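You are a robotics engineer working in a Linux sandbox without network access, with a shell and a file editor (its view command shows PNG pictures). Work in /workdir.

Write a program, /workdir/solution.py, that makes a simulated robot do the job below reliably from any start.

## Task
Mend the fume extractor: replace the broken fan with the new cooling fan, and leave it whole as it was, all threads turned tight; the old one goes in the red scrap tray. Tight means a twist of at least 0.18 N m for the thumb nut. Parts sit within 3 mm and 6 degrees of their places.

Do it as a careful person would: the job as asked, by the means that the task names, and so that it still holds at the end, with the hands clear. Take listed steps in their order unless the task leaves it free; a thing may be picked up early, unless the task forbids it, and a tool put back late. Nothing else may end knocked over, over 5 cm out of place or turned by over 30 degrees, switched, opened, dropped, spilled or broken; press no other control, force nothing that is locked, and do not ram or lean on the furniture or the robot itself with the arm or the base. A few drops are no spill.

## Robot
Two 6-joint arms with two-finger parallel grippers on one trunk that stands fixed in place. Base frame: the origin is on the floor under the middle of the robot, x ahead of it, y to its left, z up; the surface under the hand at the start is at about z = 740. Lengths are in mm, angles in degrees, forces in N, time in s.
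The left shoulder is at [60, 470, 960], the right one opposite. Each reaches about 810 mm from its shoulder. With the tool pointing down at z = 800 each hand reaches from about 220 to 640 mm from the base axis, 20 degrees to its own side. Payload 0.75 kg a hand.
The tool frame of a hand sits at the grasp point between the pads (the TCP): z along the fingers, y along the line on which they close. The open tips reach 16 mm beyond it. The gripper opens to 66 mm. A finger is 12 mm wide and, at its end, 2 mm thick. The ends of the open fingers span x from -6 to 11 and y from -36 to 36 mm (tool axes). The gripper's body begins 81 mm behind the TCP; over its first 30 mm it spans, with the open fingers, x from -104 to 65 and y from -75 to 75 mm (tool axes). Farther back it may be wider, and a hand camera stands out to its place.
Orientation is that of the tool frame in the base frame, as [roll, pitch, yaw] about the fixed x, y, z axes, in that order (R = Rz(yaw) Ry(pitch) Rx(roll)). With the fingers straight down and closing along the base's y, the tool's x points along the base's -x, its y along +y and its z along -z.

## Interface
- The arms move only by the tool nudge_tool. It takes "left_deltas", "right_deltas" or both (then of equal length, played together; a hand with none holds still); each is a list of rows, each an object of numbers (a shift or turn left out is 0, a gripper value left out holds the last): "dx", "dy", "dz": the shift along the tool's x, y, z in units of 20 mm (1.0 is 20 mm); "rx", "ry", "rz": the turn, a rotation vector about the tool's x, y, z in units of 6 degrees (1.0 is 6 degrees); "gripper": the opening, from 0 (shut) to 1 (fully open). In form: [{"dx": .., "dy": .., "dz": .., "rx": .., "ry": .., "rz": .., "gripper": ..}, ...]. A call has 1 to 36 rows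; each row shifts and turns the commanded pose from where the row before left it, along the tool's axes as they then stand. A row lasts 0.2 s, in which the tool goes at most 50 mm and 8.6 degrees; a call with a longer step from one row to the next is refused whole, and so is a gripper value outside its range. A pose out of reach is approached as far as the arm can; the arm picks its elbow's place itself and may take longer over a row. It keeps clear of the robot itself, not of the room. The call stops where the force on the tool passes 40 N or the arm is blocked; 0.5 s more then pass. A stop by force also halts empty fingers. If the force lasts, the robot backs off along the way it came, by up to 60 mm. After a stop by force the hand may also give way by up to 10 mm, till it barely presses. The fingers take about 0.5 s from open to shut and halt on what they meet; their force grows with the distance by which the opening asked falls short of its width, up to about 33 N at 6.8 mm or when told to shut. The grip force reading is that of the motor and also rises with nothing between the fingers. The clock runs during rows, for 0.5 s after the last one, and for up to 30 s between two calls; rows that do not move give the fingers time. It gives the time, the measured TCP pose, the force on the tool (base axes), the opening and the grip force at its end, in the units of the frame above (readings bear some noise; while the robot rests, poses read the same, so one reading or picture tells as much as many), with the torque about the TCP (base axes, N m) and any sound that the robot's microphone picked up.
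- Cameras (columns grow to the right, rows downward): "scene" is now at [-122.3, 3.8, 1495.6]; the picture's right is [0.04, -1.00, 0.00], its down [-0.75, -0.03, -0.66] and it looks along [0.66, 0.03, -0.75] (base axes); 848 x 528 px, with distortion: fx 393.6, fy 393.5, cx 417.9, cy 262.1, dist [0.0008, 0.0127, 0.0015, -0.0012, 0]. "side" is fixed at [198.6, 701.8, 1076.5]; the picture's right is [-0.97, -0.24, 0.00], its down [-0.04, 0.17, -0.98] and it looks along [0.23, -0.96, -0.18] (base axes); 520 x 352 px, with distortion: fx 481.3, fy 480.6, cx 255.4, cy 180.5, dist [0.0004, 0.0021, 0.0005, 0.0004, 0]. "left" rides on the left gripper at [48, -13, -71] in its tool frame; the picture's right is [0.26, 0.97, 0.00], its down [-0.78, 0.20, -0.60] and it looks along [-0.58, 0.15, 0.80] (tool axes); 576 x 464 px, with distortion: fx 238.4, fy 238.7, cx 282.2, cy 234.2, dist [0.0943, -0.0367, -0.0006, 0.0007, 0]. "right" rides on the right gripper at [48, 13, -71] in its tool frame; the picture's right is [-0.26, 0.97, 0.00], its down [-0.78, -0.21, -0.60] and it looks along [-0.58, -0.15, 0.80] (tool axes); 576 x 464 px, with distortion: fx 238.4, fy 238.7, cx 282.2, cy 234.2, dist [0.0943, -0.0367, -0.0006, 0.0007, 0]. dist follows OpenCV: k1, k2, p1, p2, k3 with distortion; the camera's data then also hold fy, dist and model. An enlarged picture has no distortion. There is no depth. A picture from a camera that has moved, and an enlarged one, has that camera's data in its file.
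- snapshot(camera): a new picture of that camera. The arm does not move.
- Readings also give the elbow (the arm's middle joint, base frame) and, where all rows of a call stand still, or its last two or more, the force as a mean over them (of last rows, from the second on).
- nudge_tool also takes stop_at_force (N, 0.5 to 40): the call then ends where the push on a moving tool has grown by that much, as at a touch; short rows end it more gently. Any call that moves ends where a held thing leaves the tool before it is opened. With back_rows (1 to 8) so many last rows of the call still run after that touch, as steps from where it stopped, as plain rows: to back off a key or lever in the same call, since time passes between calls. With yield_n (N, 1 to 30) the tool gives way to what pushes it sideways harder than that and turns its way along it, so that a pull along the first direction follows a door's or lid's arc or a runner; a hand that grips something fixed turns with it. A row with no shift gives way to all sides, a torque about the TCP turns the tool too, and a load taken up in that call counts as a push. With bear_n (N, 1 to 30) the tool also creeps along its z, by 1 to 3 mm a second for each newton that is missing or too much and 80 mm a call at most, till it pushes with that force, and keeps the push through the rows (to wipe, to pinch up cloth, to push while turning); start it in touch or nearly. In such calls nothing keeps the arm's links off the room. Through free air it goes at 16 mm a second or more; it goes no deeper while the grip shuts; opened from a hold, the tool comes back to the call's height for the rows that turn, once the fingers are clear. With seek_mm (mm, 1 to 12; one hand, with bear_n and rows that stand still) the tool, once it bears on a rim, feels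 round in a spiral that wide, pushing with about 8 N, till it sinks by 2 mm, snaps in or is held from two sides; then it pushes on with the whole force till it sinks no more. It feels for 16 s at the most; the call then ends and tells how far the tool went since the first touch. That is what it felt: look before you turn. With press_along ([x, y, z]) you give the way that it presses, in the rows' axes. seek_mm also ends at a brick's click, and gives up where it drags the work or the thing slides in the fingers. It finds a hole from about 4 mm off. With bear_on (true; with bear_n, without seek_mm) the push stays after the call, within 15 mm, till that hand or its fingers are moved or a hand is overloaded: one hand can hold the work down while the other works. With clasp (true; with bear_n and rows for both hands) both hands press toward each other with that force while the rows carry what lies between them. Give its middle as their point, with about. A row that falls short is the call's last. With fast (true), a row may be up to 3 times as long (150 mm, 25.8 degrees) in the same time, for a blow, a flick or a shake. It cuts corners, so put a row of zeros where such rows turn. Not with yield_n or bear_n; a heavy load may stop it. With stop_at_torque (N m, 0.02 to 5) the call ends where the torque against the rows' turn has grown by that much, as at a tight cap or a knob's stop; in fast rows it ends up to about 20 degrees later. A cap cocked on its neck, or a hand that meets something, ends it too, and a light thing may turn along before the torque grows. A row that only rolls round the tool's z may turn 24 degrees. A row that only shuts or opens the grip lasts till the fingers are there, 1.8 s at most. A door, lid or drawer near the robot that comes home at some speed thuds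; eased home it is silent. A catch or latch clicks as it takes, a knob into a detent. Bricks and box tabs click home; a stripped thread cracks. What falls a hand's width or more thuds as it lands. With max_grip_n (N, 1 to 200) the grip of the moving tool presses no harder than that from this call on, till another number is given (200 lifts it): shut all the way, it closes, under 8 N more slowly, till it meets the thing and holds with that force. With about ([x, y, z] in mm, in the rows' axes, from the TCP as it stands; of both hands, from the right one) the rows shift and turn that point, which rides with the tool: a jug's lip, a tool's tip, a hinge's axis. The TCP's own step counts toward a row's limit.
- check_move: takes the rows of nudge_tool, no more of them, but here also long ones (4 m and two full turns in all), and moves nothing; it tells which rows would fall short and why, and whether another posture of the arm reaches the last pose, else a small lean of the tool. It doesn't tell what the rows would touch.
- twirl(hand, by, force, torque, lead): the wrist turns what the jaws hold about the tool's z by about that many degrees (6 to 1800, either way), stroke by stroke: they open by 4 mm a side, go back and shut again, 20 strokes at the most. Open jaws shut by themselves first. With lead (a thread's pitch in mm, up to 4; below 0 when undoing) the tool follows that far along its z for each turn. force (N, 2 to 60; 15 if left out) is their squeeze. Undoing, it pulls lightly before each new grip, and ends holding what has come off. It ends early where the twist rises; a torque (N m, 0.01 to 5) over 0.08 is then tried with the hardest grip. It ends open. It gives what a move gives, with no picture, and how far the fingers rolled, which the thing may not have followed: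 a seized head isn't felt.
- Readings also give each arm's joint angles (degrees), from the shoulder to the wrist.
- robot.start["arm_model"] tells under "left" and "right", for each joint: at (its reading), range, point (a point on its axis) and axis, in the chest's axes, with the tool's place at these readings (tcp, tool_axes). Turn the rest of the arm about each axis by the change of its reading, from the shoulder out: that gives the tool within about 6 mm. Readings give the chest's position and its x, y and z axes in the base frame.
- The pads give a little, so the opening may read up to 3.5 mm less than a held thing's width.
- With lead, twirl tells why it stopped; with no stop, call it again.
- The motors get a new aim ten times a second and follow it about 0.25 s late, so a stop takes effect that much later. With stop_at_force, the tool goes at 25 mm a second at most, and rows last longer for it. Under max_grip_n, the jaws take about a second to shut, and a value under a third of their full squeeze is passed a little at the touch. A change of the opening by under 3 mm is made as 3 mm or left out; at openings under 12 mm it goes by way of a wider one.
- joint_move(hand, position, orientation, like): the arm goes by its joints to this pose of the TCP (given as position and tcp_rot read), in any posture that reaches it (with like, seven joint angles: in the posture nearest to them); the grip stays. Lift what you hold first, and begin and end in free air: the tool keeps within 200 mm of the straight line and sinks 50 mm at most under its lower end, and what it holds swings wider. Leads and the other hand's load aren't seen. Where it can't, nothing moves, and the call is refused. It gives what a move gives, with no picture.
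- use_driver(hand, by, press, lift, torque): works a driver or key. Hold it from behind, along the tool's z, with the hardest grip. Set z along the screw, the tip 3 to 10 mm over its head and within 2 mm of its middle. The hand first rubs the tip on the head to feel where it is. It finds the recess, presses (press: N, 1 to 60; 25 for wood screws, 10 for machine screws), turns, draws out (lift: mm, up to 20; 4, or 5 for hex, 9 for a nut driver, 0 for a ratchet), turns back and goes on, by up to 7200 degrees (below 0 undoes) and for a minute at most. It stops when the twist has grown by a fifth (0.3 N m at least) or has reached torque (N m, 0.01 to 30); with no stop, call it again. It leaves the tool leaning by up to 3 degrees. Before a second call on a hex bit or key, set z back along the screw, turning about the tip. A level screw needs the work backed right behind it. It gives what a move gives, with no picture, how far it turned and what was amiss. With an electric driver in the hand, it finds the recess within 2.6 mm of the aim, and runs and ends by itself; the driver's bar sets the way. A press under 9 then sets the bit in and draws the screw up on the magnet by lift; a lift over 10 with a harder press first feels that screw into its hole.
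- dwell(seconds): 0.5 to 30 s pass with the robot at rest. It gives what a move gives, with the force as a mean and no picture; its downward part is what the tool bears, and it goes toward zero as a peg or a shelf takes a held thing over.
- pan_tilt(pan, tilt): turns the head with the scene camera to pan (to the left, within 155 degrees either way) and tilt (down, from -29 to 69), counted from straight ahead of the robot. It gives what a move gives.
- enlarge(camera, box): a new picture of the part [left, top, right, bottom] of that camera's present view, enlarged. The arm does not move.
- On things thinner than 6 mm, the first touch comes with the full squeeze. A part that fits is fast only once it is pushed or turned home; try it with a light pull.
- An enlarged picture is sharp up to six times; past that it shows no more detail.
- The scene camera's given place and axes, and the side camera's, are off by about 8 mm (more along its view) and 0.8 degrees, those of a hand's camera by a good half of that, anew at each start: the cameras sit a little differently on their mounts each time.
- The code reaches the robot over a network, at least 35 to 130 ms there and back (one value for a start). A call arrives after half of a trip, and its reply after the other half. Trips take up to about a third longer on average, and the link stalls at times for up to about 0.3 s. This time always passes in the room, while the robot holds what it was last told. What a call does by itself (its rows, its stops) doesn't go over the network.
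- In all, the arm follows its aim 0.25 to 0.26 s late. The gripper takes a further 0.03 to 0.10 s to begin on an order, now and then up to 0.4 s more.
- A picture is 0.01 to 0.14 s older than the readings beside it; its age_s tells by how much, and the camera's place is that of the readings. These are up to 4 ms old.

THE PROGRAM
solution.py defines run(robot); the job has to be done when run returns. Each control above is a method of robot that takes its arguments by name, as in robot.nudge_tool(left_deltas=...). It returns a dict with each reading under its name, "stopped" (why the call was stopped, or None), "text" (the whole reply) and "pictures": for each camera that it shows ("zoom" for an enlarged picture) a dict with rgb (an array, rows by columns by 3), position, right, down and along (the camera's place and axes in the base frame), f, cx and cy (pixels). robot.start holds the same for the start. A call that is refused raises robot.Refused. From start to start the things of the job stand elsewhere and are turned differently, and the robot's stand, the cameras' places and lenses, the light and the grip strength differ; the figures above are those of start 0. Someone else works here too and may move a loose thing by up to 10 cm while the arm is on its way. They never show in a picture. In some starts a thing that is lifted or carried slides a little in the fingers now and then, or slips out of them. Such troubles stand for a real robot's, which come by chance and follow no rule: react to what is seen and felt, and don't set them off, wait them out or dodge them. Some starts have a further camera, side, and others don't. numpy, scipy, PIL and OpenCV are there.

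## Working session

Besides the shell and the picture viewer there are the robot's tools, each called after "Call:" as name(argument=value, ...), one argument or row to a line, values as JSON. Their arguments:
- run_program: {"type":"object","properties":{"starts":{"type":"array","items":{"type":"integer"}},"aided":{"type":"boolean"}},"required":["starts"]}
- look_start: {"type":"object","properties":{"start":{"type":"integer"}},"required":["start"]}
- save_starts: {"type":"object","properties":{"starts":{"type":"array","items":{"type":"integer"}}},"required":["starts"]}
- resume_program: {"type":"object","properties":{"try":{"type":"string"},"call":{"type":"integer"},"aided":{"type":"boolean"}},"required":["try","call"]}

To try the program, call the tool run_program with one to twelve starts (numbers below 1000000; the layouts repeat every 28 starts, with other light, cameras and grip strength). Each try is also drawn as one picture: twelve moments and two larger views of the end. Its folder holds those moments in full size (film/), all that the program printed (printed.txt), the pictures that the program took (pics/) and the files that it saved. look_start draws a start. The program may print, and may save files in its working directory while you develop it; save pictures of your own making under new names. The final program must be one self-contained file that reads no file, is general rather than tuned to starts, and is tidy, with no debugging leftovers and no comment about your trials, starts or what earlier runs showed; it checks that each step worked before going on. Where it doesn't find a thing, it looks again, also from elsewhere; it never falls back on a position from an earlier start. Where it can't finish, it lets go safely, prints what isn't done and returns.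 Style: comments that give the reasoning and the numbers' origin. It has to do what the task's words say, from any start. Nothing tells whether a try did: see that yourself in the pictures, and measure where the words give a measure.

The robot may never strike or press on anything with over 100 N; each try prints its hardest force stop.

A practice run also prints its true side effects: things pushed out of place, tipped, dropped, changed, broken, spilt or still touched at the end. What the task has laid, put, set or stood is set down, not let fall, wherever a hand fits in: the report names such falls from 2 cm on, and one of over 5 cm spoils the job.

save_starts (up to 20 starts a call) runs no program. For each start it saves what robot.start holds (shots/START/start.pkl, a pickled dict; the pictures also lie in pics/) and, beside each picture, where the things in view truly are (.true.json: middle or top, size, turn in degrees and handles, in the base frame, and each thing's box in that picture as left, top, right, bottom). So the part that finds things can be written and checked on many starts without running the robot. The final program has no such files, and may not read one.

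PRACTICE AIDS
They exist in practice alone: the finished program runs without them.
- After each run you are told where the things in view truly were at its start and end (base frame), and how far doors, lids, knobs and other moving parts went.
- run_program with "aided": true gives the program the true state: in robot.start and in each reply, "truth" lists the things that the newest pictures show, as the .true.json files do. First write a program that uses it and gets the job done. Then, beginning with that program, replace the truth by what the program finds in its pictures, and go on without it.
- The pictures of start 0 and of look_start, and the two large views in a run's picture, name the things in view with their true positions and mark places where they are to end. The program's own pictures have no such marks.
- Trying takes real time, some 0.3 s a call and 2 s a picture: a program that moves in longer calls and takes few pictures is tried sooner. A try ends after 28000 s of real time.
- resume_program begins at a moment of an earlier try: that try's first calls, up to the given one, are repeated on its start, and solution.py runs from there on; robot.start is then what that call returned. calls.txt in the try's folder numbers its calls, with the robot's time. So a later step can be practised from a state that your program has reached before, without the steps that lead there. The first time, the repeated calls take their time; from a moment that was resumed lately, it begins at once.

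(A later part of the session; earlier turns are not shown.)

```bash
cd /workdir; cat dev/p6_bench.py dev/p7_plan.py
```

```text
# ----------------------------------------------------------------------------------------------
# What stands where
# ----------------------------------------------------------------------------------------------

# Colours as bounds on three logarithms, each against the grey board in the same picture:
# brightness, red over green, and green over blue.
BLUES = ((-9, -9, -9), (0.3, -0.06, -0.1))
REDS = ((-9, 0.5, -0.3), (9, 9, 0.3))
YELLOWS = ((-9, 0.0, 0.28), (9, 0.35, 9))
BLACKS = ((-9, -0.12, -0.1), (-0.4, 0.12, 0.1))
GOOD_FIT = 0.55  # the share of edges that match is over 0.7 for a true fit, and under 0.45 by chance


class Thing:
    """A rigid thing. It lies loose, sits on another one, or is held: `local` is its pose on its host."""

    def __init__(self, name, shape, colour, period, plain=None):
        self.name, self.own, self.plain, self.colour = name, shape, plain or shape, colour
        self.period = period  # it looks the same when turned by so many degrees (0: by any)
        self.half, self.height = shape.tops[:, :2].max(0), shape.tops[:, 2].max()
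        self.host, self.local, self.parts = None, None, []
        self.doubt = np.zeros(6)  # how far (three mm, three degrees) it may be from there

    def pose(self):
        return self.local if self.host is None else self.host.pose() @ self.local

    def put(self, host, local):
        if isinstance(self.host, Thing):
            self.host.parts.remove(self)
        if isinstance(host, Thing):
            host.parts.append(self)
        self.host, self.local = host, local

    def root(self):
        return self.host if isinstance(self.host, Thing) else self

    def shape(self, plain=False, without=None):
        """With all that sits on it. The plain one has no repeating edges that a rough fit could mix up."""
        shape = self.plain if plain else self.own
        for part in self.parts:
            if part is not without:
                shape = shape.joined(part.shape(plain), part.local)
        return shape

    def turns(self, pose):
        """All the poses that look like this one."""
        return np.array([pose @ turn("z", a) for a in range(0, 360, self.period or 30)])


def sight(view, plain, full, guess, reach, spread):
    """Fit a shape that may be up to `reach` mm from the guess: right there, else roughly first."""
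    fine = (3, 2, 1.5, 0.8, 0.6)
    fits = [fit_shape(view, full, guess, spread, fine)]
    for slid in (False, True):
        if max(fit.share for fit in fits) < 0.88:
            start = slide_shape(view, plain, guess, reach)[0] if slid else guess
            rough = fit_shape(view, plain, start, spread, (6, 4, 3, 2) if reach > 6 else (3, 2))
            fits.append(fit_shape(view, full, rough.pose, spread, fine, start))
    return max(fits, key=lambda fit: fit.share)


def find_board(view):
    """The board is the 640 x 300 mm patch that isn't green, with green mat around it."""
    cell = 6.0
    x, y = np.meshgrid(np.arange(100, 1000, cell), np.arange(-700, 700, cell))
    points = np.stack([x, y, np.full(x.shape, BOARD_Z)], -1)
    green = np.clip(view.tones(points) @ [-5, 10, -5] - 1, 0, 1) * view.inside(view.project(points))
    u, v = np.meshgrid(*[np.arange(-66, 67) * cell] * 2)
    found = []
    for yaw in range(-180, 0, 3):
        out = (np.abs(apply(turn("z", -yaw), np.stack([u, v, 0 * u], -1))[..., :2]) - BOARD_HALF).max(-1)
        band, edge, inner = (out > 3) & (out < 21), (out < -3) & (out > -21), out < -3
        pattern = band / band.sum() - edge / edge.sum() - inner / inner.sum()
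        scores = cv2.filter2D(green, -1, pattern, borderType=cv2.BORDER_CONSTANT)
        found.append((scores.max(), yaw, points.reshape(-1, 3)[np.argmax(scores)].tolist()))
    _, yaw, middle = max(found)
    return fit_shape(view, BOARD, upright(middle, yaw), [25, 25, 15, 1.5, 1.5, 4], (20, 10, 5, 3))


class Bench:
    """The robot's hands and cameras, and what they have shown of the things."""

    def __init__(self, robot):
        self.link = Link(robot)
        self.left, self.right = self.hands = Hand(self.link, "left"), Hand(self.link, "right")
        self.base = Thing("extractor", BASE, BLUES, 180)
        self.stack = Thing("cover", STACK, BLUES, 180, PLAIN_STACK)
        self.nuts = {side: Thing("thumb nut", NUT, YELLOWS, 0) for side in SIDES}
        self.new_fan = Thing("new fan", WHITE_FAN, BLACKS, 90)
        self.old_fan = Thing("broken fan", ANY_FAN, BLACKS, 90)
        self.kept_fan = Thing("sound fan", WHITE_FAN, BLACKS, 90)
        self.tray = Thing("scrap tray", TRAY, REDS, 180)
        self.things = [self.base, self.tray, self.stack, self.new_fan, self.old_fan, self.kept_fan, *self.nuts.values()]
        self.stack.put(self.base, STACK_SEAT)
        for side, nut in self.nuts.items():
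            nut.put(self.base, nut_seat(side))
        self.board = None  # its pose
        self.overview = None  # the scene camera's whole picture, with its corrected pose

    def roots(self, without=()):
        """The things whose place is known and that don't sit on another one."""
        return [t for t in self.things if t.local is not None and t.root() is t and t not in without]

    def load(self, hand):
        return next((thing for thing in self.things if thing.host is hand), None)

    def inset(self, points):
        """How far inside the board's outline the points lie."""
        return (BOARD_HALF - np.abs(apply(inv(self.board), points)[..., :2])).min(-1)

    def board_points(self, margin, cell):
        x, y = np.meshgrid(*(np.arange(-half - margin, half + margin + 1, cell) for half in BOARD_HALF))
        return apply(self.board, np.stack([x, y, 0 * x], -1))

    def masked(self, view, own_hiders, *subjects):
        """Let the view know of all that may hide the subjects."""
        view.hiders = own_hiders + [(t.shape().grown(2), inv(view.pose) @ t.pose()) for t in self.roots(subjects)]
        return view

    def lay(self, thing, pose, doubt):
        """Note where a loose thing lies. It lies flat on the board, unless it hangs over the edge."""
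        flat = self.inset(pose[:3, 3]) > min(30, thing.half.min() + 5)
        thing.put(None, levelled(pose, BOARD_Z) if flat else pose)
        thing.doubt = np.array([doubt, doubt, 0, 0, 0, doubt] if flat else [doubt, doubt, 3, 6, 6, doubt], float)

    # -- the scene camera

    def level_scene(self):
        """The board is level and of known height, which corrects the scene camera's given pose."""
        for pan, tilt in ((0, 48), (-15, 55), (15, 40)):
            self.link.call("pan_tilt", pan=pan, tilt=tilt)
            self.overview = self.link.picture("scene")
            fit = find_board(self.overview)
            if fit.share > GOOD_FIT:
                self.board = fit.pose
                fit = fit_shape(self.scene_view(self.board_points(30, 20)), BOARD, fit.pose, [25, 25, 15, 1.5, 1.5, 4], (5, 3, 2))
                self.board = levelled(fit.pose, BOARD_Z)
                self.overview.pose = self.board @ inv(fit.pose) @ self.overview.pose
                return
        raise Trouble("the parts board was not found")

    def scene_view(self, points):
        """An enlarged picture that holds these points."""
        pixels = self.overview.project(np.reshape(points, (-1, 3)))
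        low, high = np.maximum(pixels.min(0) - 4, 0), np.minimum(pixels.max(0) + 4, self.overview.size)
        view = self.link.picture("scene", [*low, *high])
        view.pose = self.overview.pose
        return view

    def against_board(self, view, points):
        """Brightness, red over green and green over blue at the points, against the board's grey."""
        spots = self.board_points(-15, 15).reshape(-1, 3)
        spots = spots[view.shows(spots)]
        grey = np.median(view.tones(spots), 0) if len(spots) else np.zeros(3)
        return (view.tones(points) - grey) @ np.transpose([LIGHT, (1, -1, 0), (0, 1, -1)])

    def is_white(self, view, pose):
        """A sound fan's hub is white, lighter than the board; the burnt-out one's is brown."""
        return np.median(self.against_board(view, apply(pose, [(5 * x, 5 * y, 18.25) for x, y in SQUARE]))[:, 0]) > -0.15

    def search(self, view, thing):
        """The best fit of the thing at the patches of its colour on and around the board."""
        cell = 4.0
        points = self.board_points(100, cell) + 0.7 * thing.shape().tops[:, 2].max() * UP
        colours = self.against_board(view, points)
        mask = np.all((colours > thing.colour[0]) & (colours < thing.colour[1]), -1)
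        mask &= view.shows(points.reshape(-1, 3)).reshape(mask.shape)
        # The heat is high at a patch of the thing's size with little of that colour around it.
        steps = np.arange(-2.4, 2.4, cell / thing.half.max())
        radius = np.hypot(*np.meshgrid(steps, steps))
        disc, ring = radius < 1.2, np.abs(radius - 2) < 0.3
        heat = cv2.filter2D(mask.astype(np.float32), -1, disc / disc.sum() - 1.5 * ring / ring.sum())
        plain, full, fits = thing.shape(True), thing.shape(), [Fit(None)]
        for _ in range(6):
            middle = points.reshape(-1, 3)[np.argmax(heat)]
            if heat.max() < 0.05 or max(fit.share for fit in fits) > 0.8:
                break
            heat[np.linalg.norm(points - middle, axis=-1) < 1.5 * thing.half.max()] = 0
            tries = [slide_shape(view, plain, upright((*middle[:2], BOARD_Z), yaw), 0.4 * thing.half.max() + 5)
                     for yaw in range(0, thing.period or 1, 10)]
            for guess, _ in sorted(tries, key=lambda found: -found[1])[:3]:
                guess = self.dropped(view, guess)
                fit = sight(view, plain, full, guess, 10, self.freedom(thing, guess))
                lies = tilt_of(fit.pose) < 22 and abs(fit.pose[2, 3] - BOARD_Z + 3) < 9
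                if lies and (thing.colour is not BLACKS or self.is_white(view, fit.pose) == (thing.own is WHITE_FAN)):
                    fits.append(fit)
        return max(fits, key=lambda fit: fit.share)

    def dropped(self, view, pose):
        """The level pose on the board that lies on the same line of sight."""
        middle = view.on_level(view.project(pose[:3, 3]), BOARD_Z)[0]
        return upright(middle, yaw_of(pose))

    def freedom(self, thing, pose):
        """How far a fit may move a thing that lies about here."""
        flat = self.inset(pose[:3, 3]) > 35
        return [15, 15, *((2, 1, 1) if flat else (5, 8, 8)), 10 if thing.period else 0]

    def survey(self, view):
        """Find the loose things anew; gives those that this view doesn't show."""
        own_hiders, missing = list(view.hiders), []
        for thing in self.things:
            if thing.host is None and (thing.local is not None or thing in (self.base, self.tray, self.new_fan)):
                fit = Fit(None) if thing.local is None else sight(
                    self.masked(view, own_hiders, thing), thing.shape(True), thing.shape(), thing.local, 12,
                    self.freedom(thing, thing.local))
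                if fit.share > GOOD_FIT:
                    self.lay(thing, fit.pose, 1.5)
                else:
                    missing.append(thing)
        for thing in list(missing):
            fit = self.search(self.masked(view, own_hiders, *missing), thing)
            if fit.share > GOOD_FIT:
                turns = thing.turns(fit.pose)
                same = 0 if thing.local is None else np.argmin([angle_of(inv(thing.local) @ T) for T in turns])
                self.lay(thing, turns[same], 1.5)
                missing.remove(thing)
        return missing

    # -- the hands' cameras

    def align(self, hand):
        """The board's outline tells how far the hand is from where it reads."""
        view = hand.view()
        self.masked(view, view.hiders)
        guess = slide_shape(view, BOARD, self.board, 40)[0]
        fit = fit_shape(view, BOARD, guess, [25, 25, 10, 4, 4, 4], (25, 15, 8, 4, 2))
        if fit.share > GOOD_FIT:
            hand.fix(view, self.board, np.array([0.5, 0.5, 0.3, 0.05, 0.05, 0.05]), fit)
        return fit.share > GOOD_FIT

    def look(self, hand, thing=None, without=None):
        """Take a picture, and learn from it how the hand holds its load and how it stands to the thing."""
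        view, load = hand.view(), self.load(hand)
        fingers = view.hiders
        if load is not None:
            fit = sight(view, load.shape(True), load.shape(), load.pose(), 6, [3, 3, 3, 4, 4, 4 if load.period else 0])
            if fit.share < GOOD_FIT:
                raise Trouble(f"the {load.name} doesn't sit in the hand as it did")
            load.local = inv(hand.pose()) @ fit.pose
        if thing is not None and thing is not load:
            expected = thing.pose()
            spread = [10, 10, 10, 6, 6, 6] if thing.period else [10, 10, 5, 1, 1, 0]
            fit = sight(self.masked(view, fingers, thing), thing.shape(True), thing.shape(False, without), expected, 28, spread)
            off = twist(inv(expected) @ fit.pose)
            if fit.share < GOOD_FIT or norm(off[:3]) > 18 or abs(np.degrees(off[5])) > 12:
                raise Trouble(f"the {thing.name} is not where it was")
            self.lay(thing, hand.fix(view, expected, thing.doubt, fit), 0.4)
        return view

    def measure(self, view, part, spread, reach=5):
        """Fit one part of the extractor by itself, and note how it sits there."""
        rest = part.host.shape(without=part)
        hiders = view.hiders
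        view.hiders = hiders + [(rest.grown(-0.5), inv(view.pose) @ part.host.pose())]
        fit = sight(view, part.shape(True), part.shape(), part.pose(), reach, spread)
        view.hiders = hiders
        if fit.share < GOOD_FIT:
            raise Trouble(f"the {part.name} is not where it should be")
        part.local = inv(part.host.pose()) @ fit.pose


# ----------------------------------------------------------------------------------------------
# Choosing hands, grips and places
# ----------------------------------------------------------------------------------------------

TRAVEL_Z = 900.0  # the nuts' tops are at 849, and a held part hangs up to 25 mm under the TCP
PAD = np.array([2.5, 0.0, 9.0])  # the middle of the patch where a finger touches, in the tool frame
NUT_GRIP = shift(z=21) @ DOWN  # on the nut's axis, the fingertips 5 mm above what it stands on
SLACK = 13.0  # nearer to its full stretch than this, the arm is hard to steer


def grip_at(lean, x=0.0, z=13.0):
    """The tool's pose on a flat-sided thing. A lean about the closing line adds 3 mm of reach a degree."""
    return shift(x, 0, z) @ DOWN @ turn("y", lean) @ shift(*-PAD)


BOX_GRIPS = [grip_at(lean) for lean in (0, 8, -8, 16, -16, 23, -23, 30)]
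# The whole extractor is held by its shroud, anywhere along it.
SLIDE_GRIPS = [grip_at(lean, x, DECK_Z + 13) for lean in (0, 12, -12, 24, -24) for x in (0, -25, 25, -50, 50)]


def raised(tools):
    tools = np.array(tools)
    tools[..., 2, 3] = np.maximum(tools[..., 2, 3], TRAVEL_Z)
    return tools


def both_ways(pose):
    return np.array([pose, pose @ turn("z", 180)])


class Stop:
    """A place where a thing is to be taken or left: the poses that will do, and what it sits on there."""

    def __init__(self, poses, host=None, costs=0.0, room=15.0):
        self.poses, self.host, self.costs, self.room = np.array(poses), host, costs, room


class Planner:
    def __init__(self, bench):
        self.bench = bench

    def opening(self, thing):
        """The fingers' gap around a thing: 5 mm or more a side, as far as the gripper opens."""
        return {0: 38.0, 90: 62.0, 180: 66.0}[thing.period]

    def obstacles(self, *without):
        return np.vstack([np.zeros((0, 3))] + [apply(t.pose(), t.shape().tops) for t in self.bench.roots(without)])

    def ease(self, hand, tools):
        """From 0 down to -2 for poses of the tool that the hand can come down on, else minus infinity."""
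        slack = np.minimum(hand.slack(tools), hand.slack(raised(tools)))
        roll = np.abs(hand.roll_at(tools))
        return np.where((slack > SLACK) & (roll < 160), -(np.maximum(40 - slack, 0) / 22) ** 2 - (roll / 220) ** 2, -np.inf)

    def rate(self, hand, thing, grip, stop):
        """How well each pose of the stop suits this grip: by reach, and by room for fingers and gripper."""
        tools = stop.poses @ grip
        scores = self.ease(hand, tools) - stop.costs
        able = np.isfinite(scores)
        if able.any():
            column = Shape()
            column.block(*thing.half, min(thing.half.min(), 12) if thing.period == 0 else 3, 0, 120)
            others = self.obstacles(thing, stop.host)
            room = make_jaws(self.opening(thing)).joined(column, inv(grip)).clearance(tools[able], others)
            if stop.host is not None:
                others = np.vstack([others, apply(stop.host.pose(), stop.host.shape().tops)])
            above = np.minimum(GRIPPER.clearance(tools[able], others), GRIPPER.clearance(grip[None], thing.shape().tops))
            crowding = np.maximum(1 - room / stop.room, 0) ** 2 + np.maximum(1 - above / 15, 0) ** 2
            scores[able] -= np.where((room > 1) & (above > 4), 4 * crowding, np.inf)
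        return scores

    def choose(self, thing, grips, *stops, hands=None):
        """The best hand and grip for all these stops, with the thing's pose at each; None if there is none."""
        best, choice = -np.inf, None
        for hand in hands or self.bench.hands:
            for grip in grips:
                total, poses = -(tilt_of(grip) / 16) ** 2, []
                for stop in stops:
                    if total > best:
                        scores = self.rate(hand, thing, grip, stop)
                        total += scores.max()
                        poses.append(stop.poses[np.argmax(scores)])
                if total > best:
                    best, choice = total, (hand, grip, poses)
        return choice

    def stop_of(self, thing):
        """Where the thing is now. On the extractor, a fan can only be taken by its two free sides."""
        host = thing.host if isinstance(thing.host, Thing) else None
        return Stop(both_ways(thing.pose()) if host is self.bench.base and thing.period else thing.turns(thing.pose()), host)

    def free_spots(self, thing, near):
        """The places on the board where the whole thing has room, the nearer to a point the better."""
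        middles = self.bench.board_points(-10, 20).reshape(-1, 3)
        turned = [levelled(self.bench.board, 0)[:3, :3] @ turn("z", a)[:3, :3] for a in range(0, 360, 30)]
        poses = np.array([frame(rot, middle) for middle in middles[np.linalg.norm(middles - near, axis=1) < 330] for rot in turned])
        corners = np.array([[sx * thing.half[0], sy * thing.half[1], 0, 1] for sx, sy in SQUARE])
        poses = poses[self.bench.inset((corners @ poses.transpose(0, 2, 1))[..., :3]).min(1) > 8]
        return Stop(poses, costs=np.linalg.norm(poses[:, :2, 3] - near[:2], axis=1) / 100, room=45)

    def relay(self, thing, grips, stop):
        """Free spots from which some hand can take the thing on to a stop that no single grip gets it to."""
        choice = self.choose(thing, grips, stop)
        if choice is None:
            raise Trouble(f"no hand can bring the {thing.name} to its place")
        spots = self.free_spots(thing, (thing.pose()[:3, 3] + choice[2][0][:3, 3]) / 2)
        onward = [self.rate(choice[0], thing, choice[1], Stop(spots.poses @ T)) for T in thing.turns(np.eye(4))[::1 if thing.period else 6]]
        return Stop(spots.poses, costs=spots.costs - np.max(onward, 0), room=25)

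    def slide_plan(self, goal):
        """Hand, grip and the poses on the way for sliding the extractor to the goal; None if it can't be done."""
        base = self.bench.base
        way = np.array([between(base.pose(), goal, share) for share in np.linspace(0, 1, 7)])
        room = BASE.clearance(way, self.obstacles(base) * [1, 1, 0] + (BOARD_Z + 20) * UP)
        if room.min() < min(10, room[0] - 1, room[-1] - 1):
            return None
        best, choice = -np.inf, None
        for hand in self.bench.hands:
            for grip in [flip @ grip for grip in SLIDE_GRIPS for flip in both_ways(np.eye(4))]:
                total = -(tilt_of(grip) / 16) ** 2 - (grip[0, 3] / 60) ** 2
                if total + self.ease(hand, way @ grip).min() > best:
                    total += self.rate(hand, base, grip, Stop(way)).min()
                    if total > best:
                        best, choice = total, (hand, grip)
        return choice

    def working_pose(self):
        """Where the extractor should stand for the repair, as near as may be to where it does.

        A nut needs an upright tool, which only reaches 580 mm; the cover and the fans allow a lean."""
        bench, base = self.bench, self.bench.base
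        now = base.pose()
        poses = np.array([now] + [upright((x, y, BOARD_Z), yaw_of(now) + a) for x in range(340, 500, 10)
                                  for y in range(-100, 121, 10) for a in range(-120, 121, 10)])

        def easiest(seat, grips, left_cost=0.0, right_cost=0.0):
            return np.max([self.ease(hand, poses @ seat @ turned @ grip) - (tilt_of(grip) / 16) ** 2 - cost
                           for hand, cost in zip(bench.hands, (left_cost, right_cost))
                           for grip in grips for turned in both_ways(np.eye(4))], 0)
        # The tray and the new fan crowd the right side: the cover had best go to the left one, and
        # the right hand had best change the fan. A lean the other way would put its camera on a stud.
        scores = easiest(STACK_SEAT, BOX_GRIPS[:5], right_cost=3)
        for side in SIDES:
            scores += 1.5 * easiest(nut_seat(side), [NUT_GRIP])
            scores += 0.6 * easiest(fan_seat(side), [grip_at(lean) for lean in (0, 8, 16, 23)], left_cost=5)
        corners = np.array([[90 * sx, 42 * sy, 0, 1] for sx, sy in SQUARE])
        overhang = np.maximum(-bench.inset((corners @ poses.transpose(0, 2, 1))[..., :3]).min(1), 0)
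        turned = np.abs(wrap(np.degrees(np.arctan2(poses[:, 1, 0], poses[:, 0, 0])) - yaw_of(now)))
        scores[1:] -= (1.0 + np.linalg.norm(poses[:, :2, 3] - now[:2, 3], axis=1) / 100 + turned / 60 + overhang / 25)[1:]
        scores[bench.inset(poses[:, :3, 3]) < 35] = -np.inf
        ranked = [k for k in np.argsort(-scores) if np.isfinite(scores[k])]
        room = BASE.clearance(poses[ranked], self.obstacles(base) * [1, 1, 0] + (BOARD_Z + 20) * UP)
        scores[ranked] -= np.where(room > 10, np.maximum(1 - room / 40, 0) * 2, np.inf)
        for k in np.argsort(-scores)[:300]:
            if np.isfinite(scores[k]) and (k == 0 or self.slide_plan(poses[k])):
                return poses[k]
        return None
```

```bash
cd /workdir; cat dev/p8_job.py dev/h.py dev/sv.py
```

```text
# ----------------------------------------------------------------------------------------------
# The job
# ----------------------------------------------------------------------------------------------

FIRM, GENTLE = 200.0, 15.0  # grip limits in N: none, and enough to spin a free nut
TOUCHING = np.zeros(3)  # the force for a move that may touch but isn't to push
STROKE = 300.0  # the wrist rolls 175 degrees either way; a stroke moves a nut by 0.8 mm
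TWIST = 0.31  # N m as read; the joint's friction and the noise take up to 0.1 of that, and 0.18 is asked
NUDGES = [(0, 0), (0, 0), (1, 0), (-1, 0), (0, 1), (0, -1), (1, 1), (-1, -1), (1, -1), (-1, 1)]


class Job:
    def __init__(self, robot):
        self.bench = Bench(robot)
        self.plan = Planner(self.bench)
        self.home = None  # where the extractor stood at first
        self.fan_side = None  # the seat of the broken fan

    # -- getting about

    def park(self, hand):
        """Beside the board, out of the other hand's and the scene camera's way."""
        goal = upright((310, 420 * hand.side, 980), -10 * hand.side) @ DOWN
        if norm(hand.miss(goal)) > 40:
            hand.move(raised(hand.pose()), goal, step=40)

    def travel(self, hand, goal, opening=None):
        """Come down on the goal from above."""
        for other in self.bench.hands:
            if other is not hand:
                self.park(other)
        rise = [raised(hand.pose())] if hand.pose()[2, 3] < TRAVEL_Z - 5 else []
        hand.move(*rise, raised(goal), opening=opening, step=35 if self.bench.load(hand) is None else 20)
        if goal[2, 3] < TRAVEL_Z:
            hand.move(goal, step=15)

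    def survey(self):
        """Find all loose things: with the scene camera, and what that doesn't show with the hands' cameras."""
        bench = self.bench
        for hand in bench.hands:
            self.park(hand)
        points = bench.board_points(50, 20)
        missing = bench.survey(bench.scene_view([points, points + 100 * UP]))
        for hand, x in [(hand, x) for x in (420, 320) for hand in bench.hands[::-1]]:
            if missing:
                self.travel(hand, self.lookout(hand, x, 160))
                missing = bench.survey(hand.view())
        if missing:
            raise Trouble(f"the {missing[0].name} was not found")

    def lookout(self, hand, x, y):
        """A pose high over the hand's side of the board, the camera looking toward the board's middle."""
        way = self.bench.board[:2, 3] - (x, y * hand.side)
        yaw = np.degrees(np.arctan2(way[1], way[0]))
        return upright((x, y * hand.side, 940), yaw) @ DOWN

    def get_ready(self):
        bench = self.bench
        for hand in bench.hands:
            hand.rebase()
            self.park(hand)
        bench.level_scene()
        for hand in bench.hands:
            fingers = aligned = False
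            for x, y in ((380, 230), (420, 160), (330, 300)):
                if not (fingers and aligned):
                    self.travel(hand, self.lookout(hand, x, y), opening=66)
                    fingers = fingers or hand.find_fingers()
                    aligned = bench.align(hand)
            if not (fingers and aligned):
                raise Trouble(f"the {hand.name} hand's camera could not be checked")
        self.survey()
        self.home = bench.base.pose()

    # -- taking and leaving things

    def grasp(self, hand, thing, tool, squeeze=FIRM):
        """Bring the tool to this pose on the thing, looking on the way down, and take hold."""
        bench, root = self.bench, thing.root()
        grip = inv(thing.pose()) @ tool
        clear = thing.shape().tops[:, 2].max() - grip[2, 3] + TIP + 9  # the tips are then 9 mm above it
        self.travel(hand, shift(z=clear + 35) @ tool, self.plan.opening(thing))
        bench.look(hand, root)
        hand.place(shift(z=clear) @ thing.pose() @ grip, within=2, height=3, tries=2)
        view = bench.look(hand, root)
        if root is not thing:
            bench.measure(view, thing, [1.5, 1.5, 3, 2, 2, 2 if thing.period else 0])
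        hand.place(shift(z=clear) @ thing.pose() @ grip, within=1.2, height=4, tries=2)
        hand.move(thing.pose() @ grip, step=6, force=TOUCHING)
        if abs(hand.miss(thing.pose() @ grip)[2]) > 2:
            hand.move(thing.pose() @ grip, force=TOUCHING)
        if hand.miss(thing.pose() @ grip)[2] > 4.5:
            raise Trouble(f"the fingers did not get down beside the {thing.name}")
        hand.play([hand.rest(), 0], max_grip_n=squeeze)
        width = 2 * (self.bench.stack if thing is bench.base else thing).half[1]
        if not width - 4.5 < hand.gap() < width + 2.5:
            raise Trouble(f"the fingers did not close on the {thing.name}")
        thing.put(hand, inv(hand.pose()) @ thing.pose())
        root.doubt = np.maximum(root.doubt, [1, 1, 0, 0, 0, 1])

    def lift(self, hand, height):
        """Straight up and slowly, to clear pegs and studs."""
        hand.move(shift(z=height) @ hand.pose(), step=4, force=UP * 0.5)

    def release(self, hand, thing, host=None):
        """Open and go up till the fingers are clear."""
        bench = self.bench
        pose = thing.pose()
        hand.play([hand.rest(), self.plan.opening(thing)])
        if host is None:
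            bench.lay(thing, pose, 2)
        else:
            thing.put(host, inv(host.pose()) @ pose)
            host.doubt = np.maximum(host.doubt, [1, 1, 0, 0, 0, 1])
        top = pose[2, 3] + thing.shape().tops[:, 2].max()
        hand.move(shift(z=top + TIP + 12 - hand.pose()[2, 3]) @ hand.pose(), step=7, force=TOUCHING)

    def pick(self, thing, grips, stop, hands=None):
        """Take the thing so that it can be left at the stop, if need be by way of a free spot.

        Gives the hand and the pose that was chosen at the stop."""
        choice = self.plan.choose(thing, grips, self.plan.stop_of(thing), stop, hands=hands)
        if choice is None:
            choice = self.plan.choose(thing, grips, self.plan.stop_of(thing), self.plan.relay(thing, grips, stop))
            if choice is None:
                raise Trouble(f"no hand can take the {thing.name}")
            self.set_down(*self.take(thing, *choice))
            choice = self.plan.choose(thing, grips, self.plan.stop_of(thing), stop)
            if choice is None:
                raise Trouble(f"no hand can bring the {thing.name} to its place")
        return self.take(thing, *choice)

    def take(self, thing, hand, grip, poses):
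        # `poses` are turned as the thing's likeness allows; from here on, that turn is its pose.
        thing.local = thing.local @ inv(thing.pose()) @ poses[0]
        seated = thing.host is self.bench.base
        self.grasp(hand, thing, poses[0] @ grip, FIRM if thing.period else GENTLE)
        self.lift(hand, 68 if seated and thing is self.bench.stack else 16)
        self.bench.look(hand)
        return hand, poses[1]

    def set_down(self, hand, pose, host=None):
        """Leave the hand's load at this pose on the board, or in the tray."""
        bench, thing = self.bench, self.bench.load(hand)
        local = pose if host is None else inv(host.pose()) @ pose

        def at(height):
            return shift(z=height) @ (local if host is None else host.pose() @ local) @ inv(thing.local)
        self.travel(hand, at(25 if host is None else 55))
        bench.look(hand, host)
        hand.move(at(8), step=8)
        hand.move(at(-3), step=3, force=TOUCHING)
        self.release(hand, thing, host)
        view = bench.look(hand, thing.root())
        if host is not None:
            bench.measure(view, thing, [5, 5, 3, 3, 3, 5], reach=10)

    def land(self, hand, seat, hover, depth, home, observe):
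        """Lower the load onto pins. Where it stays up on them, lift it and try a mm to the side.

        Heights over the seat: just clear of the pins, to be commanded, and below which it is on."""
        base, thing = self.bench.base, self.bench.load(hand)
        for nudge in NUDGES:
            def at(height):
                return base.pose() @ shift(*nudge, height) @ seat @ inv(thing.local)
            for _ in range(3):
                hand.place(at(hover), step=4, within=0.5)
                observe()
                if norm(hand.miss(at(hover))[:2]) < 0.6:
                    break
            hand.move(at(depth), step=2.5, force=TOUCHING)
            observe()
            if (inv(base.pose() @ seat) @ thing.pose())[2, 3] < home:
                return
            hand.move(at(hover), step=3, force=TOUCHING)
        raise Trouble(f"the {thing.name} does not go on its pins")

    # -- sliding the extractor

    def slide(self, goal):
        """It weighs about as much as a hand may carry, so it is slid, with some of its weight taken."""
        bench, base = self.bench, self.bench.base
        for _ in range(3):
            off = inv(base.pose()) @ goal
            if norm(off[:2, 3]) < 10 and angle_of(off) < 6:
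                return
            choice = self.plan.slide_plan(goal)
            if choice is None:
                raise Trouble("the extractor can't be slid to its place")
            hand, grip = choice
            self.grasp(hand, base, base.pose() @ grip)
            lead = np.eye(4)  # the soft arm must aim beyond the goal to pull the 10 N that it takes
            for _ in range(4):
                start, end = levelled(base.pose(), BOARD_Z), goal @ lead
                count = int(max(norm(end[:3, 3] - start[:3, 3]) / 5, angle_of(inv(start) @ end) / 2.5)) + 1
                hand.move(*(between(start, end, k / count) @ inv(base.local) for k in range(1, count + 1)),
                          force=5 * unit(end[:3, 3] - start[:3, 3]) + 4 * UP)
                off = inv(levelled(base.pose(), BOARD_Z)) @ goal
                if norm(off[:2, 3]) < 5 and angle_of(off) < 3:
                    break
                lead = lead @ between(np.eye(4), off, 0.8)
            self.release(hand, base)
            bench.look(hand, base)
        raise Trouble("the extractor did not slide to its place")

    def make_room(self):
        """Bring the extractor within reach, and the new fan out of its way first if it has to be."""
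        bench, fan = self.bench, self.bench.new_fan
        goal = self.plan.working_pose()
        if goal is None:
            self.set_down(*self.pick(fan, BOX_GRIPS, self.plan.free_spots(fan, (bench.tray.pose()[:3, 3] + fan.pose()[:3, 3]) / 2)))
            goal = self.plan.working_pose()
        if goal is None:
            raise Trouble("there is no place for the extractor within reach")
        self.slide(goal)

    # -- the nuts

    def nut_hand(self, side):
        tool = self.bench.base.pose() @ nut_seat(side) @ NUT_GRIP
        return max(self.bench.hands, key=lambda hand: hand.slack(tool))

    def stroke_start(self, hand, nut, angle):
        """The tool on the nut, rolled back by half of the coming stroke."""
        tool = levelled(nut.pose(), nut.pose()[2, 3]) @ NUT_GRIP
        return upright(nut.pose()[:3, 3], hand.bearing(tool) + angle / 2) @ NUT_GRIP

    def nut_lift(self, hand, side):
        """Look how many mm the nut stands above the grille."""
        bench, nut = self.bench, self.bench.nuts[side]
        bench.base.doubt = np.maximum(bench.base.doubt, [0.7, 0.7, 0, 0, 0, 1])
        bench.measure(bench.look(hand, bench.base, without=nut), nut, [1, 1, 4, 0.5, 0.5, 0])
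        lift = (inv(nut_seat(side)) @ nut.local)[2, 3]
        nut.local = shift(*nut.local[:3, 3])
        return lift

    def reach_nut(self, hand, side, angle):
        nut = self.bench.nuts[side]
        self.travel(hand, shift(z=45) @ self.stroke_start(hand, nut, angle), self.plan.opening(nut))
        self.bench.look(hand, self.bench.base)
        hand.place(shift(z=18) @ self.stroke_start(hand, nut, angle), within=2, height=3, tries=2)
        return self.nut_lift(hand, side)

    def unscrew(self, side):
        bench, nut, hand = self.bench, self.bench.nuts[side], self.nut_hand(side)
        if nut.host is not bench.base:
            return
        lift, spare = self.reach_nut(hand, side, -STROKE), 2
        for _ in range(16):
            hand.place(self.stroke_start(hand, nut, -STROKE), tries=3)
            aim = hand.rest()
            # The thread lets go at a lift of about 6 mm: two and a half strokes after 4.4 mm it surely has.
            spare -= lift > 4.4
            if spare >= 0:
                hand.play([aim, 0, hand.rolled(aim, -STROKE), self.plan.opening(nut), aim], max_grip_n=FIRM if lift < 0.5 else GENTLE)
                lift = self.nut_lift(hand, side)
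                continue
            hand.play([aim, 0, hand.rolled(aim, -STROKE / 2)], max_grip_n=GENTLE)
            nut.put(hand, shift(z=21) @ DOWN)
            self.lift(hand, 16)
            bench.look(hand, bench.base)
            if (inv(bench.base.pose() @ nut_seat(side)) @ nut.pose())[2, 3] < 14:
                raise Trouble("the nut did not come off its stud")
            choice = self.plan.choose(nut, [inv(nut.local)], self.plan.free_spots(nut, nut.pose()[:3, 3]), hands=[hand])
            if choice is None:
                raise Trouble("there is no room for the nut")
            return self.set_down(hand, choice[2][0])
        raise Trouble("the nut does not come undone")

    def screw_on(self, side):
        bench, nut, base = self.bench, self.bench.nuts[side], self.bench.base
        if nut.host is not base:
            hand, pose = self.pick(nut, [NUT_GRIP], Stop(nut.turns(base.pose() @ nut_seat(side)), base))
            seat = inv(base.pose()) @ pose
            self.travel(hand, pose @ shift(z=26) @ inv(nut.local))
            bench.look(hand, base)
            # The stud stands 12 mm out of the grille, and the nut drops to 5.6 mm before its thread bears.
            self.land(hand, seat, 15, 3, 8.5, lambda: bench.look(hand, base))
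            self.release(hand, nut, base)
        hand = self.nut_hand(side)
        self.reach_nut(hand, side, STROKE)
        for _ in range(16):
            hand.place(self.stroke_start(hand, nut, STROKE), tries=3)
            aim = hand.rest()
            pressed = aim + hand.pushing(aim, -3 * UP)
            snug = hand.play([aim, 0, pressed, hand.rolled(pressed, STROKE)], max_grip_n=GENTLE, stop_at_torque=0.12)
            tight = snug and self.tighten(hand)
            back = hand.rest()
            hand.play([back, self.plan.opening(nut), np.r_[back[:5], aim[5]]])
            if self.nut_lift(hand, side) < 1.0 and tight:
                return hand.move(shift(z=30) @ hand.pose(), step=10)
        raise Trouble("the nut does not come tight")

    def tighten(self, hand):
        """Turn on in small steps with the full grip; the twist grows by about 0.03 N m a degree."""
        hand.play([hand.rest(), 0], max_grip_n=FIRM)
        for _ in range(18):  # the fingers may ride over one of the nut's lobes on the way
            aim = hand.rolled(hand.aim, 3)
            if abs(aim[5]) > 170:
                break
            hand.play([aim, aim])
            if hand.read("torque")[2] > TWIST:
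                return True
        return False

    # -- the cover and the fans

    def open_cover(self):
        bench, stack = self.bench, self.bench.stack
        if stack.host is bench.base:
            self.set_down(*self.pick(stack, BOX_GRIPS, self.plan.free_spots(stack, stack.pose()[:3, 3])))

    def find_broken(self):
        bench, base = self.bench, self.bench.base
        for hand in bench.hands:
            self.park(hand)
        view = bench.scene_view(apply(base.pose(), [(120 * x, 70 * y, z) for x, y in SQUARE for z in (0, 100)]))
        broken = [side for side in SIDES if not bench.is_white(view, base.pose() @ fan_seat(side))]
        if len(broken) != 1:
            raise Trouble("it is not plain which fan is broken")
        self.fan_side = broken[0]
        bench.old_fan.put(base, fan_seat(self.fan_side))
        bench.kept_fan.put(base, fan_seat(-self.fan_side))

    def scrap_fan(self):
        bench = self.bench
        if bench.old_fan.host is not bench.tray:
            poses = [bench.tray.pose() @ shift(z=TRAY_FLOOR) @ turn("z", a) for a in range(0, 360, 15)]
            self.set_down(*self.pick(bench.old_fan, BOX_GRIPS, Stop(poses, bench.tray)), bench.tray)

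    def fit_fan(self):
        bench, base, fan = self.bench, self.bench.base, self.bench.new_fan
        hand, pose = self.pick(fan, BOX_GRIPS, Stop(both_ways(base.pose() @ fan_seat(self.fan_side)), base))
        seat = inv(base.pose()) @ pose
        # The fans stand only 1 mm apart, so it passes its neighbour's top 3 mm farther out.
        for height in (70, 30, 14):
            goal = base.pose() @ shift(3 * self.fan_side, 0, height) @ seat @ inv(fan.local)
            if height == 70:
                self.travel(hand, goal)
            else:
                hand.move(goal, step=8)
            bench.look(hand, base)
        self.land(hand, seat, 8.5, -3, 2.0, lambda: bench.look(hand, base))  # the pegs are 6 mm high
        self.release(hand, fan, base)
        bench.measure(bench.look(hand, base, without=fan), fan, [3, 3, 4, 4, 4, 4])
        off = inv(seat) @ fan.local
        if norm(off[:3, 3]) > 2 or angle_of(off) > 4:
            raise Trouble("the new fan does not sit on its pegs")
        fan.local = seat

    def watch_cover(self):
        """The cover hides the base from its own hand's camera, so the scene camera compares the two."""
        bench, base, stack = self.bench, self.bench.base, self.bench.stack
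        points = [apply(t.pose(), [(x * t.half[0], y * t.half[1], z) for x, y in SQUARE for z in (0, 50)]) for t in (base, stack)]
        view = bench.scene_view(points)
        hand = [(make_jaws(stack.host.gap()).joined(GRIPPER), inv(view.pose) @ stack.host.pose())]
        fits = []
        for thing in (stack, base):
            fits.append(sight(bench.masked(view, hand, thing), thing.shape(True), thing.shape(), thing.pose(), 8, [5, 5, 5, 3, 3, 3]))
            if fits[-1].share < GOOD_FIT:
                raise Trouble(f"the scene camera does not show the {thing.name}")
        stack.local = inv(stack.host.pose()) @ base.pose() @ inv(fits[1].pose) @ fits[0].pose

    def close_cover(self):
        bench, base, stack = self.bench, self.bench.base, self.bench.stack
        hand, pose = self.pick(stack, BOX_GRIPS, Stop(both_ways(base.pose() @ STACK_SEAT), base))
        seat = inv(base.pose()) @ pose
        self.travel(hand, pose @ shift(z=72) @ inv(stack.local))
        self.watch_cover()
        self.land(hand, seat, 63, 52, 56, self.watch_cover)  # the studs stand 59 mm over the deck
        hand.move(base.pose() @ seat @ shift(z=-3) @ inv(stack.local), step=3, force=TOUCHING)
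        self.release(hand, stack, base)
        bench.measure(bench.look(hand, base), stack, [2, 2, 3, 2, 2, 2])

    def steps(self):
        return [("find the things", self.get_ready),
                ("bring the extractor within reach", self.make_room),
                ("take off the first nut", lambda: self.unscrew(-1)),
                ("take off the second nut", lambda: self.unscrew(1)),
                ("lift off the cover", self.open_cover),
                ("find the broken fan", self.find_broken),
                ("put the broken fan in the scrap tray", self.scrap_fan),
                ("fit the new fan", self.fit_fan),
                ("put the cover back", self.close_cover),
                ("screw on the first nut", lambda: self.screw_on(1)),
                ("screw on the second nut", lambda: self.screw_on(-1)),
                ("slide the extractor back", lambda: self.slide(self.home)),
                ("clear the hands", self.survey)]


# ---- development harness
import pickle, json, os, traceback, sys
np.set_printoptions(precision=1, suppress=True, linewidth=220)
def tw(T): v=twist(T); v[3:]=np.degrees(v[3:]); return v
CALLS=[0]; TRUTH={}; LOG=open('log.txt','w'); NOW=[0]; NV=[0]
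def log(*a): print('[%d %.0f]'%(CALLS[0],NOW[0]),*a,file=LOG,flush=True)
_call=Link.call
def _counted(self,name,**a):
    CALLS[0]+=1
    r=_call(self,name,**a); NOW[0]=self.state['time_s']
    for t in r.get('truth',[]):
        if 'centre' in t and 'yaw' in t and not any(w in t['name'] for w in ('leaflet','cloth')): TRUTH.setdefault(CALLS[0],[]).append((t['name'].split()[-1] if 'broken' not in t['name'] else 'broken',[int(c) for c in t['centre']],t['yaw'],t['tilt']))
    if name=='nudge_tool':
        h='left' if 'left_deltas' in a else 'right'; rows=a[h+'_deltas']
        extra=[l for l in r['text'].split('\n') if l and not l.startswith(('left','right','chest','head','time'))]
        log(' ',h[0],len(rows),[round(x['gripper']*66) for x in rows if 'gripper' in x] or '',np.array(r[h+'_position']),'F',np.array(r[h+'_wrist_force']),'Tz',r[h+'_torque'][2],'gap',r[h+'_finger_gap'],extra or '')
        if extra and 'torque grew' not in str(extra): print('  !',CALLS[0],extra)
    return r
Link.call=_counted
_sight=sight
def sight(view,plain,full,guess,reach,spread):
    f=_sight(view,plain,full,guess,reach,spread); fr=sys._getframe(1)
    t=fr.f_locals.get('part') or (fr.f_locals.get('load') if fr.f_locals.get('load') is not None and reach==6 else fr.f_locals.get('thing'))
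    log('   fit',fr.f_code.co_name,getattr(t,'name',''),'%.2f'%f.share,f.count,tw(inv(guess)@f.pose))
    if f.share<0.7 and fr.f_code.co_name!='search' or KEEP:
        NV[0]+=1
        pickle.dump(dict(pic=dict(rgb=view.rgb,f=view.f[0],fy=view.f[1],cx=view.c[0],cy=view.c[1],dist=view.dist,position=view.pose[:3,3],right=view.pose[:3,0],down=view.pose[:3,1],along=view.pose[:3,2]),hiders=[(s.blocks,p) for s,p in view.hiders],full=full.__dict__,plain=plain.__dict__,guess=guess,pose=f.pose,reach=reach,spread=spread),open('v%04d_%d.pkl'%(CALLS[0],NV[0]),'wb'))
    return f
KEEP=False
def _wrap(cls,name,after=None):
    f=getattr(cls,name)
    def g(self,*a,**k):
        if after is None: log(name,*[x.name for x in a if hasattr(x,'name')])
        r=f(self,*a,**k)
        if after: after(self,a,r)
        return r
    setattr(cls,name,g)
for n in ('grasp','release','set_down','land','slide','survey','tighten','lift'): _wrap(Job,n)
_wrap(Hand,'fix',lambda h,a,r:log('   err',h.name,np.degrees(h.error[:6]),h.error[6:]))
_wrap(Hand,'find_fingers',lambda h,a,r:log('   fingers',r,tw(h.mount)))
_wrap(Bench,'align',lambda b,a,r:log('   align',r))
_wrap(Job,'nut_lift',lambda j,a,r:log('   LIFT %.1f'%r))
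_wrap(Planner,'choose',lambda p,a,r:log('   choose',a[0].name,r and (r[0].name,'lean %.0f'%np.degrees(np.arcsin(-r[1][2,0])),[np.r_[P[:3,3],yaw_of(P)] for P in r[2]])))
_wrap(Planner,'working_pose',lambda p,a,r:log('   working',r is not None and np.r_[r[:2,3],yaw_of(r)]))
def _obs(b,a,r):
    if CALLS[0] in TRUTH: log('   T',[t for t in TRUTH[CALLS[0]] if t[0] not in ('board','tray')])
_wrap(Bench,'look',_obs); _wrap(Job,'watch_cover',lambda j,a,r:(log('   rel',tw(inv(j.bench.base.pose()@STACK_SEAT)@j.bench.stack.pose())),_obs(j,a,r)))
def state(job): return ' '.join('%s%s'%(t.name.split()[0],np.r_[t.pose()[:3,3],yaw_of(t.pose())].round().astype(int)) for t in job.bench.things if t.local is not None)
def save(job,k):
    b=job.bench; b.link.call('dwell',seconds=0.5); idx=lambda h:None if h is None else ('h',b.hands.index(h)) if isinstance(h,Hand) else ('t',b.things.index(h))
    o=b.overview
    pickle.dump(dict(k=k,calls=CALLS[0],start={n:v for n,v in START[0].items() if n!='pictures'},hands=[{n:v for n,v in h.__dict__.items() if n not in('link','chain')} for h in b.hands],things=[(idx(t.host),t.local,t.doubt) for t in b.things],board=b.board,overview=o.__dict__,job={n:v for n,v in job.__dict__.items() if n not in('bench','plan')}),open('ck%d.pk'%k,'wb'))
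START=[None]
def load_job(robot,path):
    d=pickle.load(open('/workdir/runs/'+path,'rb')); START[0]=d['start']
    class R: start=d['start']
    job=Job(R); b=job.bench; b.link.robot=robot; b.link.state=robot.start; CALLS[0]=d['calls']
    for h,v in zip(b.hands,d['hands']): h.__dict__.update(v)
    for t,(i,local,doubt) in zip(b.things,d['things']): t.put(None if i is None else (b.hands if i[0]=='h' else b.things)[i[1]],local); t.doubt=doubt
    b.board=d['board']; b.overview=View.__new__(View); b.overview.__dict__.update(d['overview']); job.__dict__.update(d['job'])
    return job,d['k']
def run_steps(robot,path=None,last=99):
    if path: job,first=load_job(robot,path)
    else: job,first=Job(robot),0; START[0]=robot.start
    for k,(name,step) in list(enumerate(job.steps()))[first:last]:
        log('STEP',k,name)
        try: job.attempt(step) if hasattr(job,'attempt') else step()
        except Exception as e:
            print('FAILED',k,name,CALLS[0],repr(e)); log(traceback.format_exc()); print(state(job)); return job
        save(job,k+1); log('DONE',state(job)); print('ck%d@%d(%.0fs)'%(k+1,CALLS[0],NOW[0]),end=' ')
    return job
import sys; sys.path.insert(0,'/workdir/dev')
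from lib import *
def shp(d): s=Shape(); s.__dict__.update(d); return s
if __name__=='__main__':
    ims=[];names=[]
    for f in sys.argv[2:]:
        v,d=lv(f); ims.append(draw(v,[(shp(d['full']),d['pose'])],zoom=2,crop=sys.argv[1]=='c')); names.append(f.split('/')[-1])
    mont(ims,min(3,len(ims)),min(1000,1900//min(3,len(ims))),names)
```

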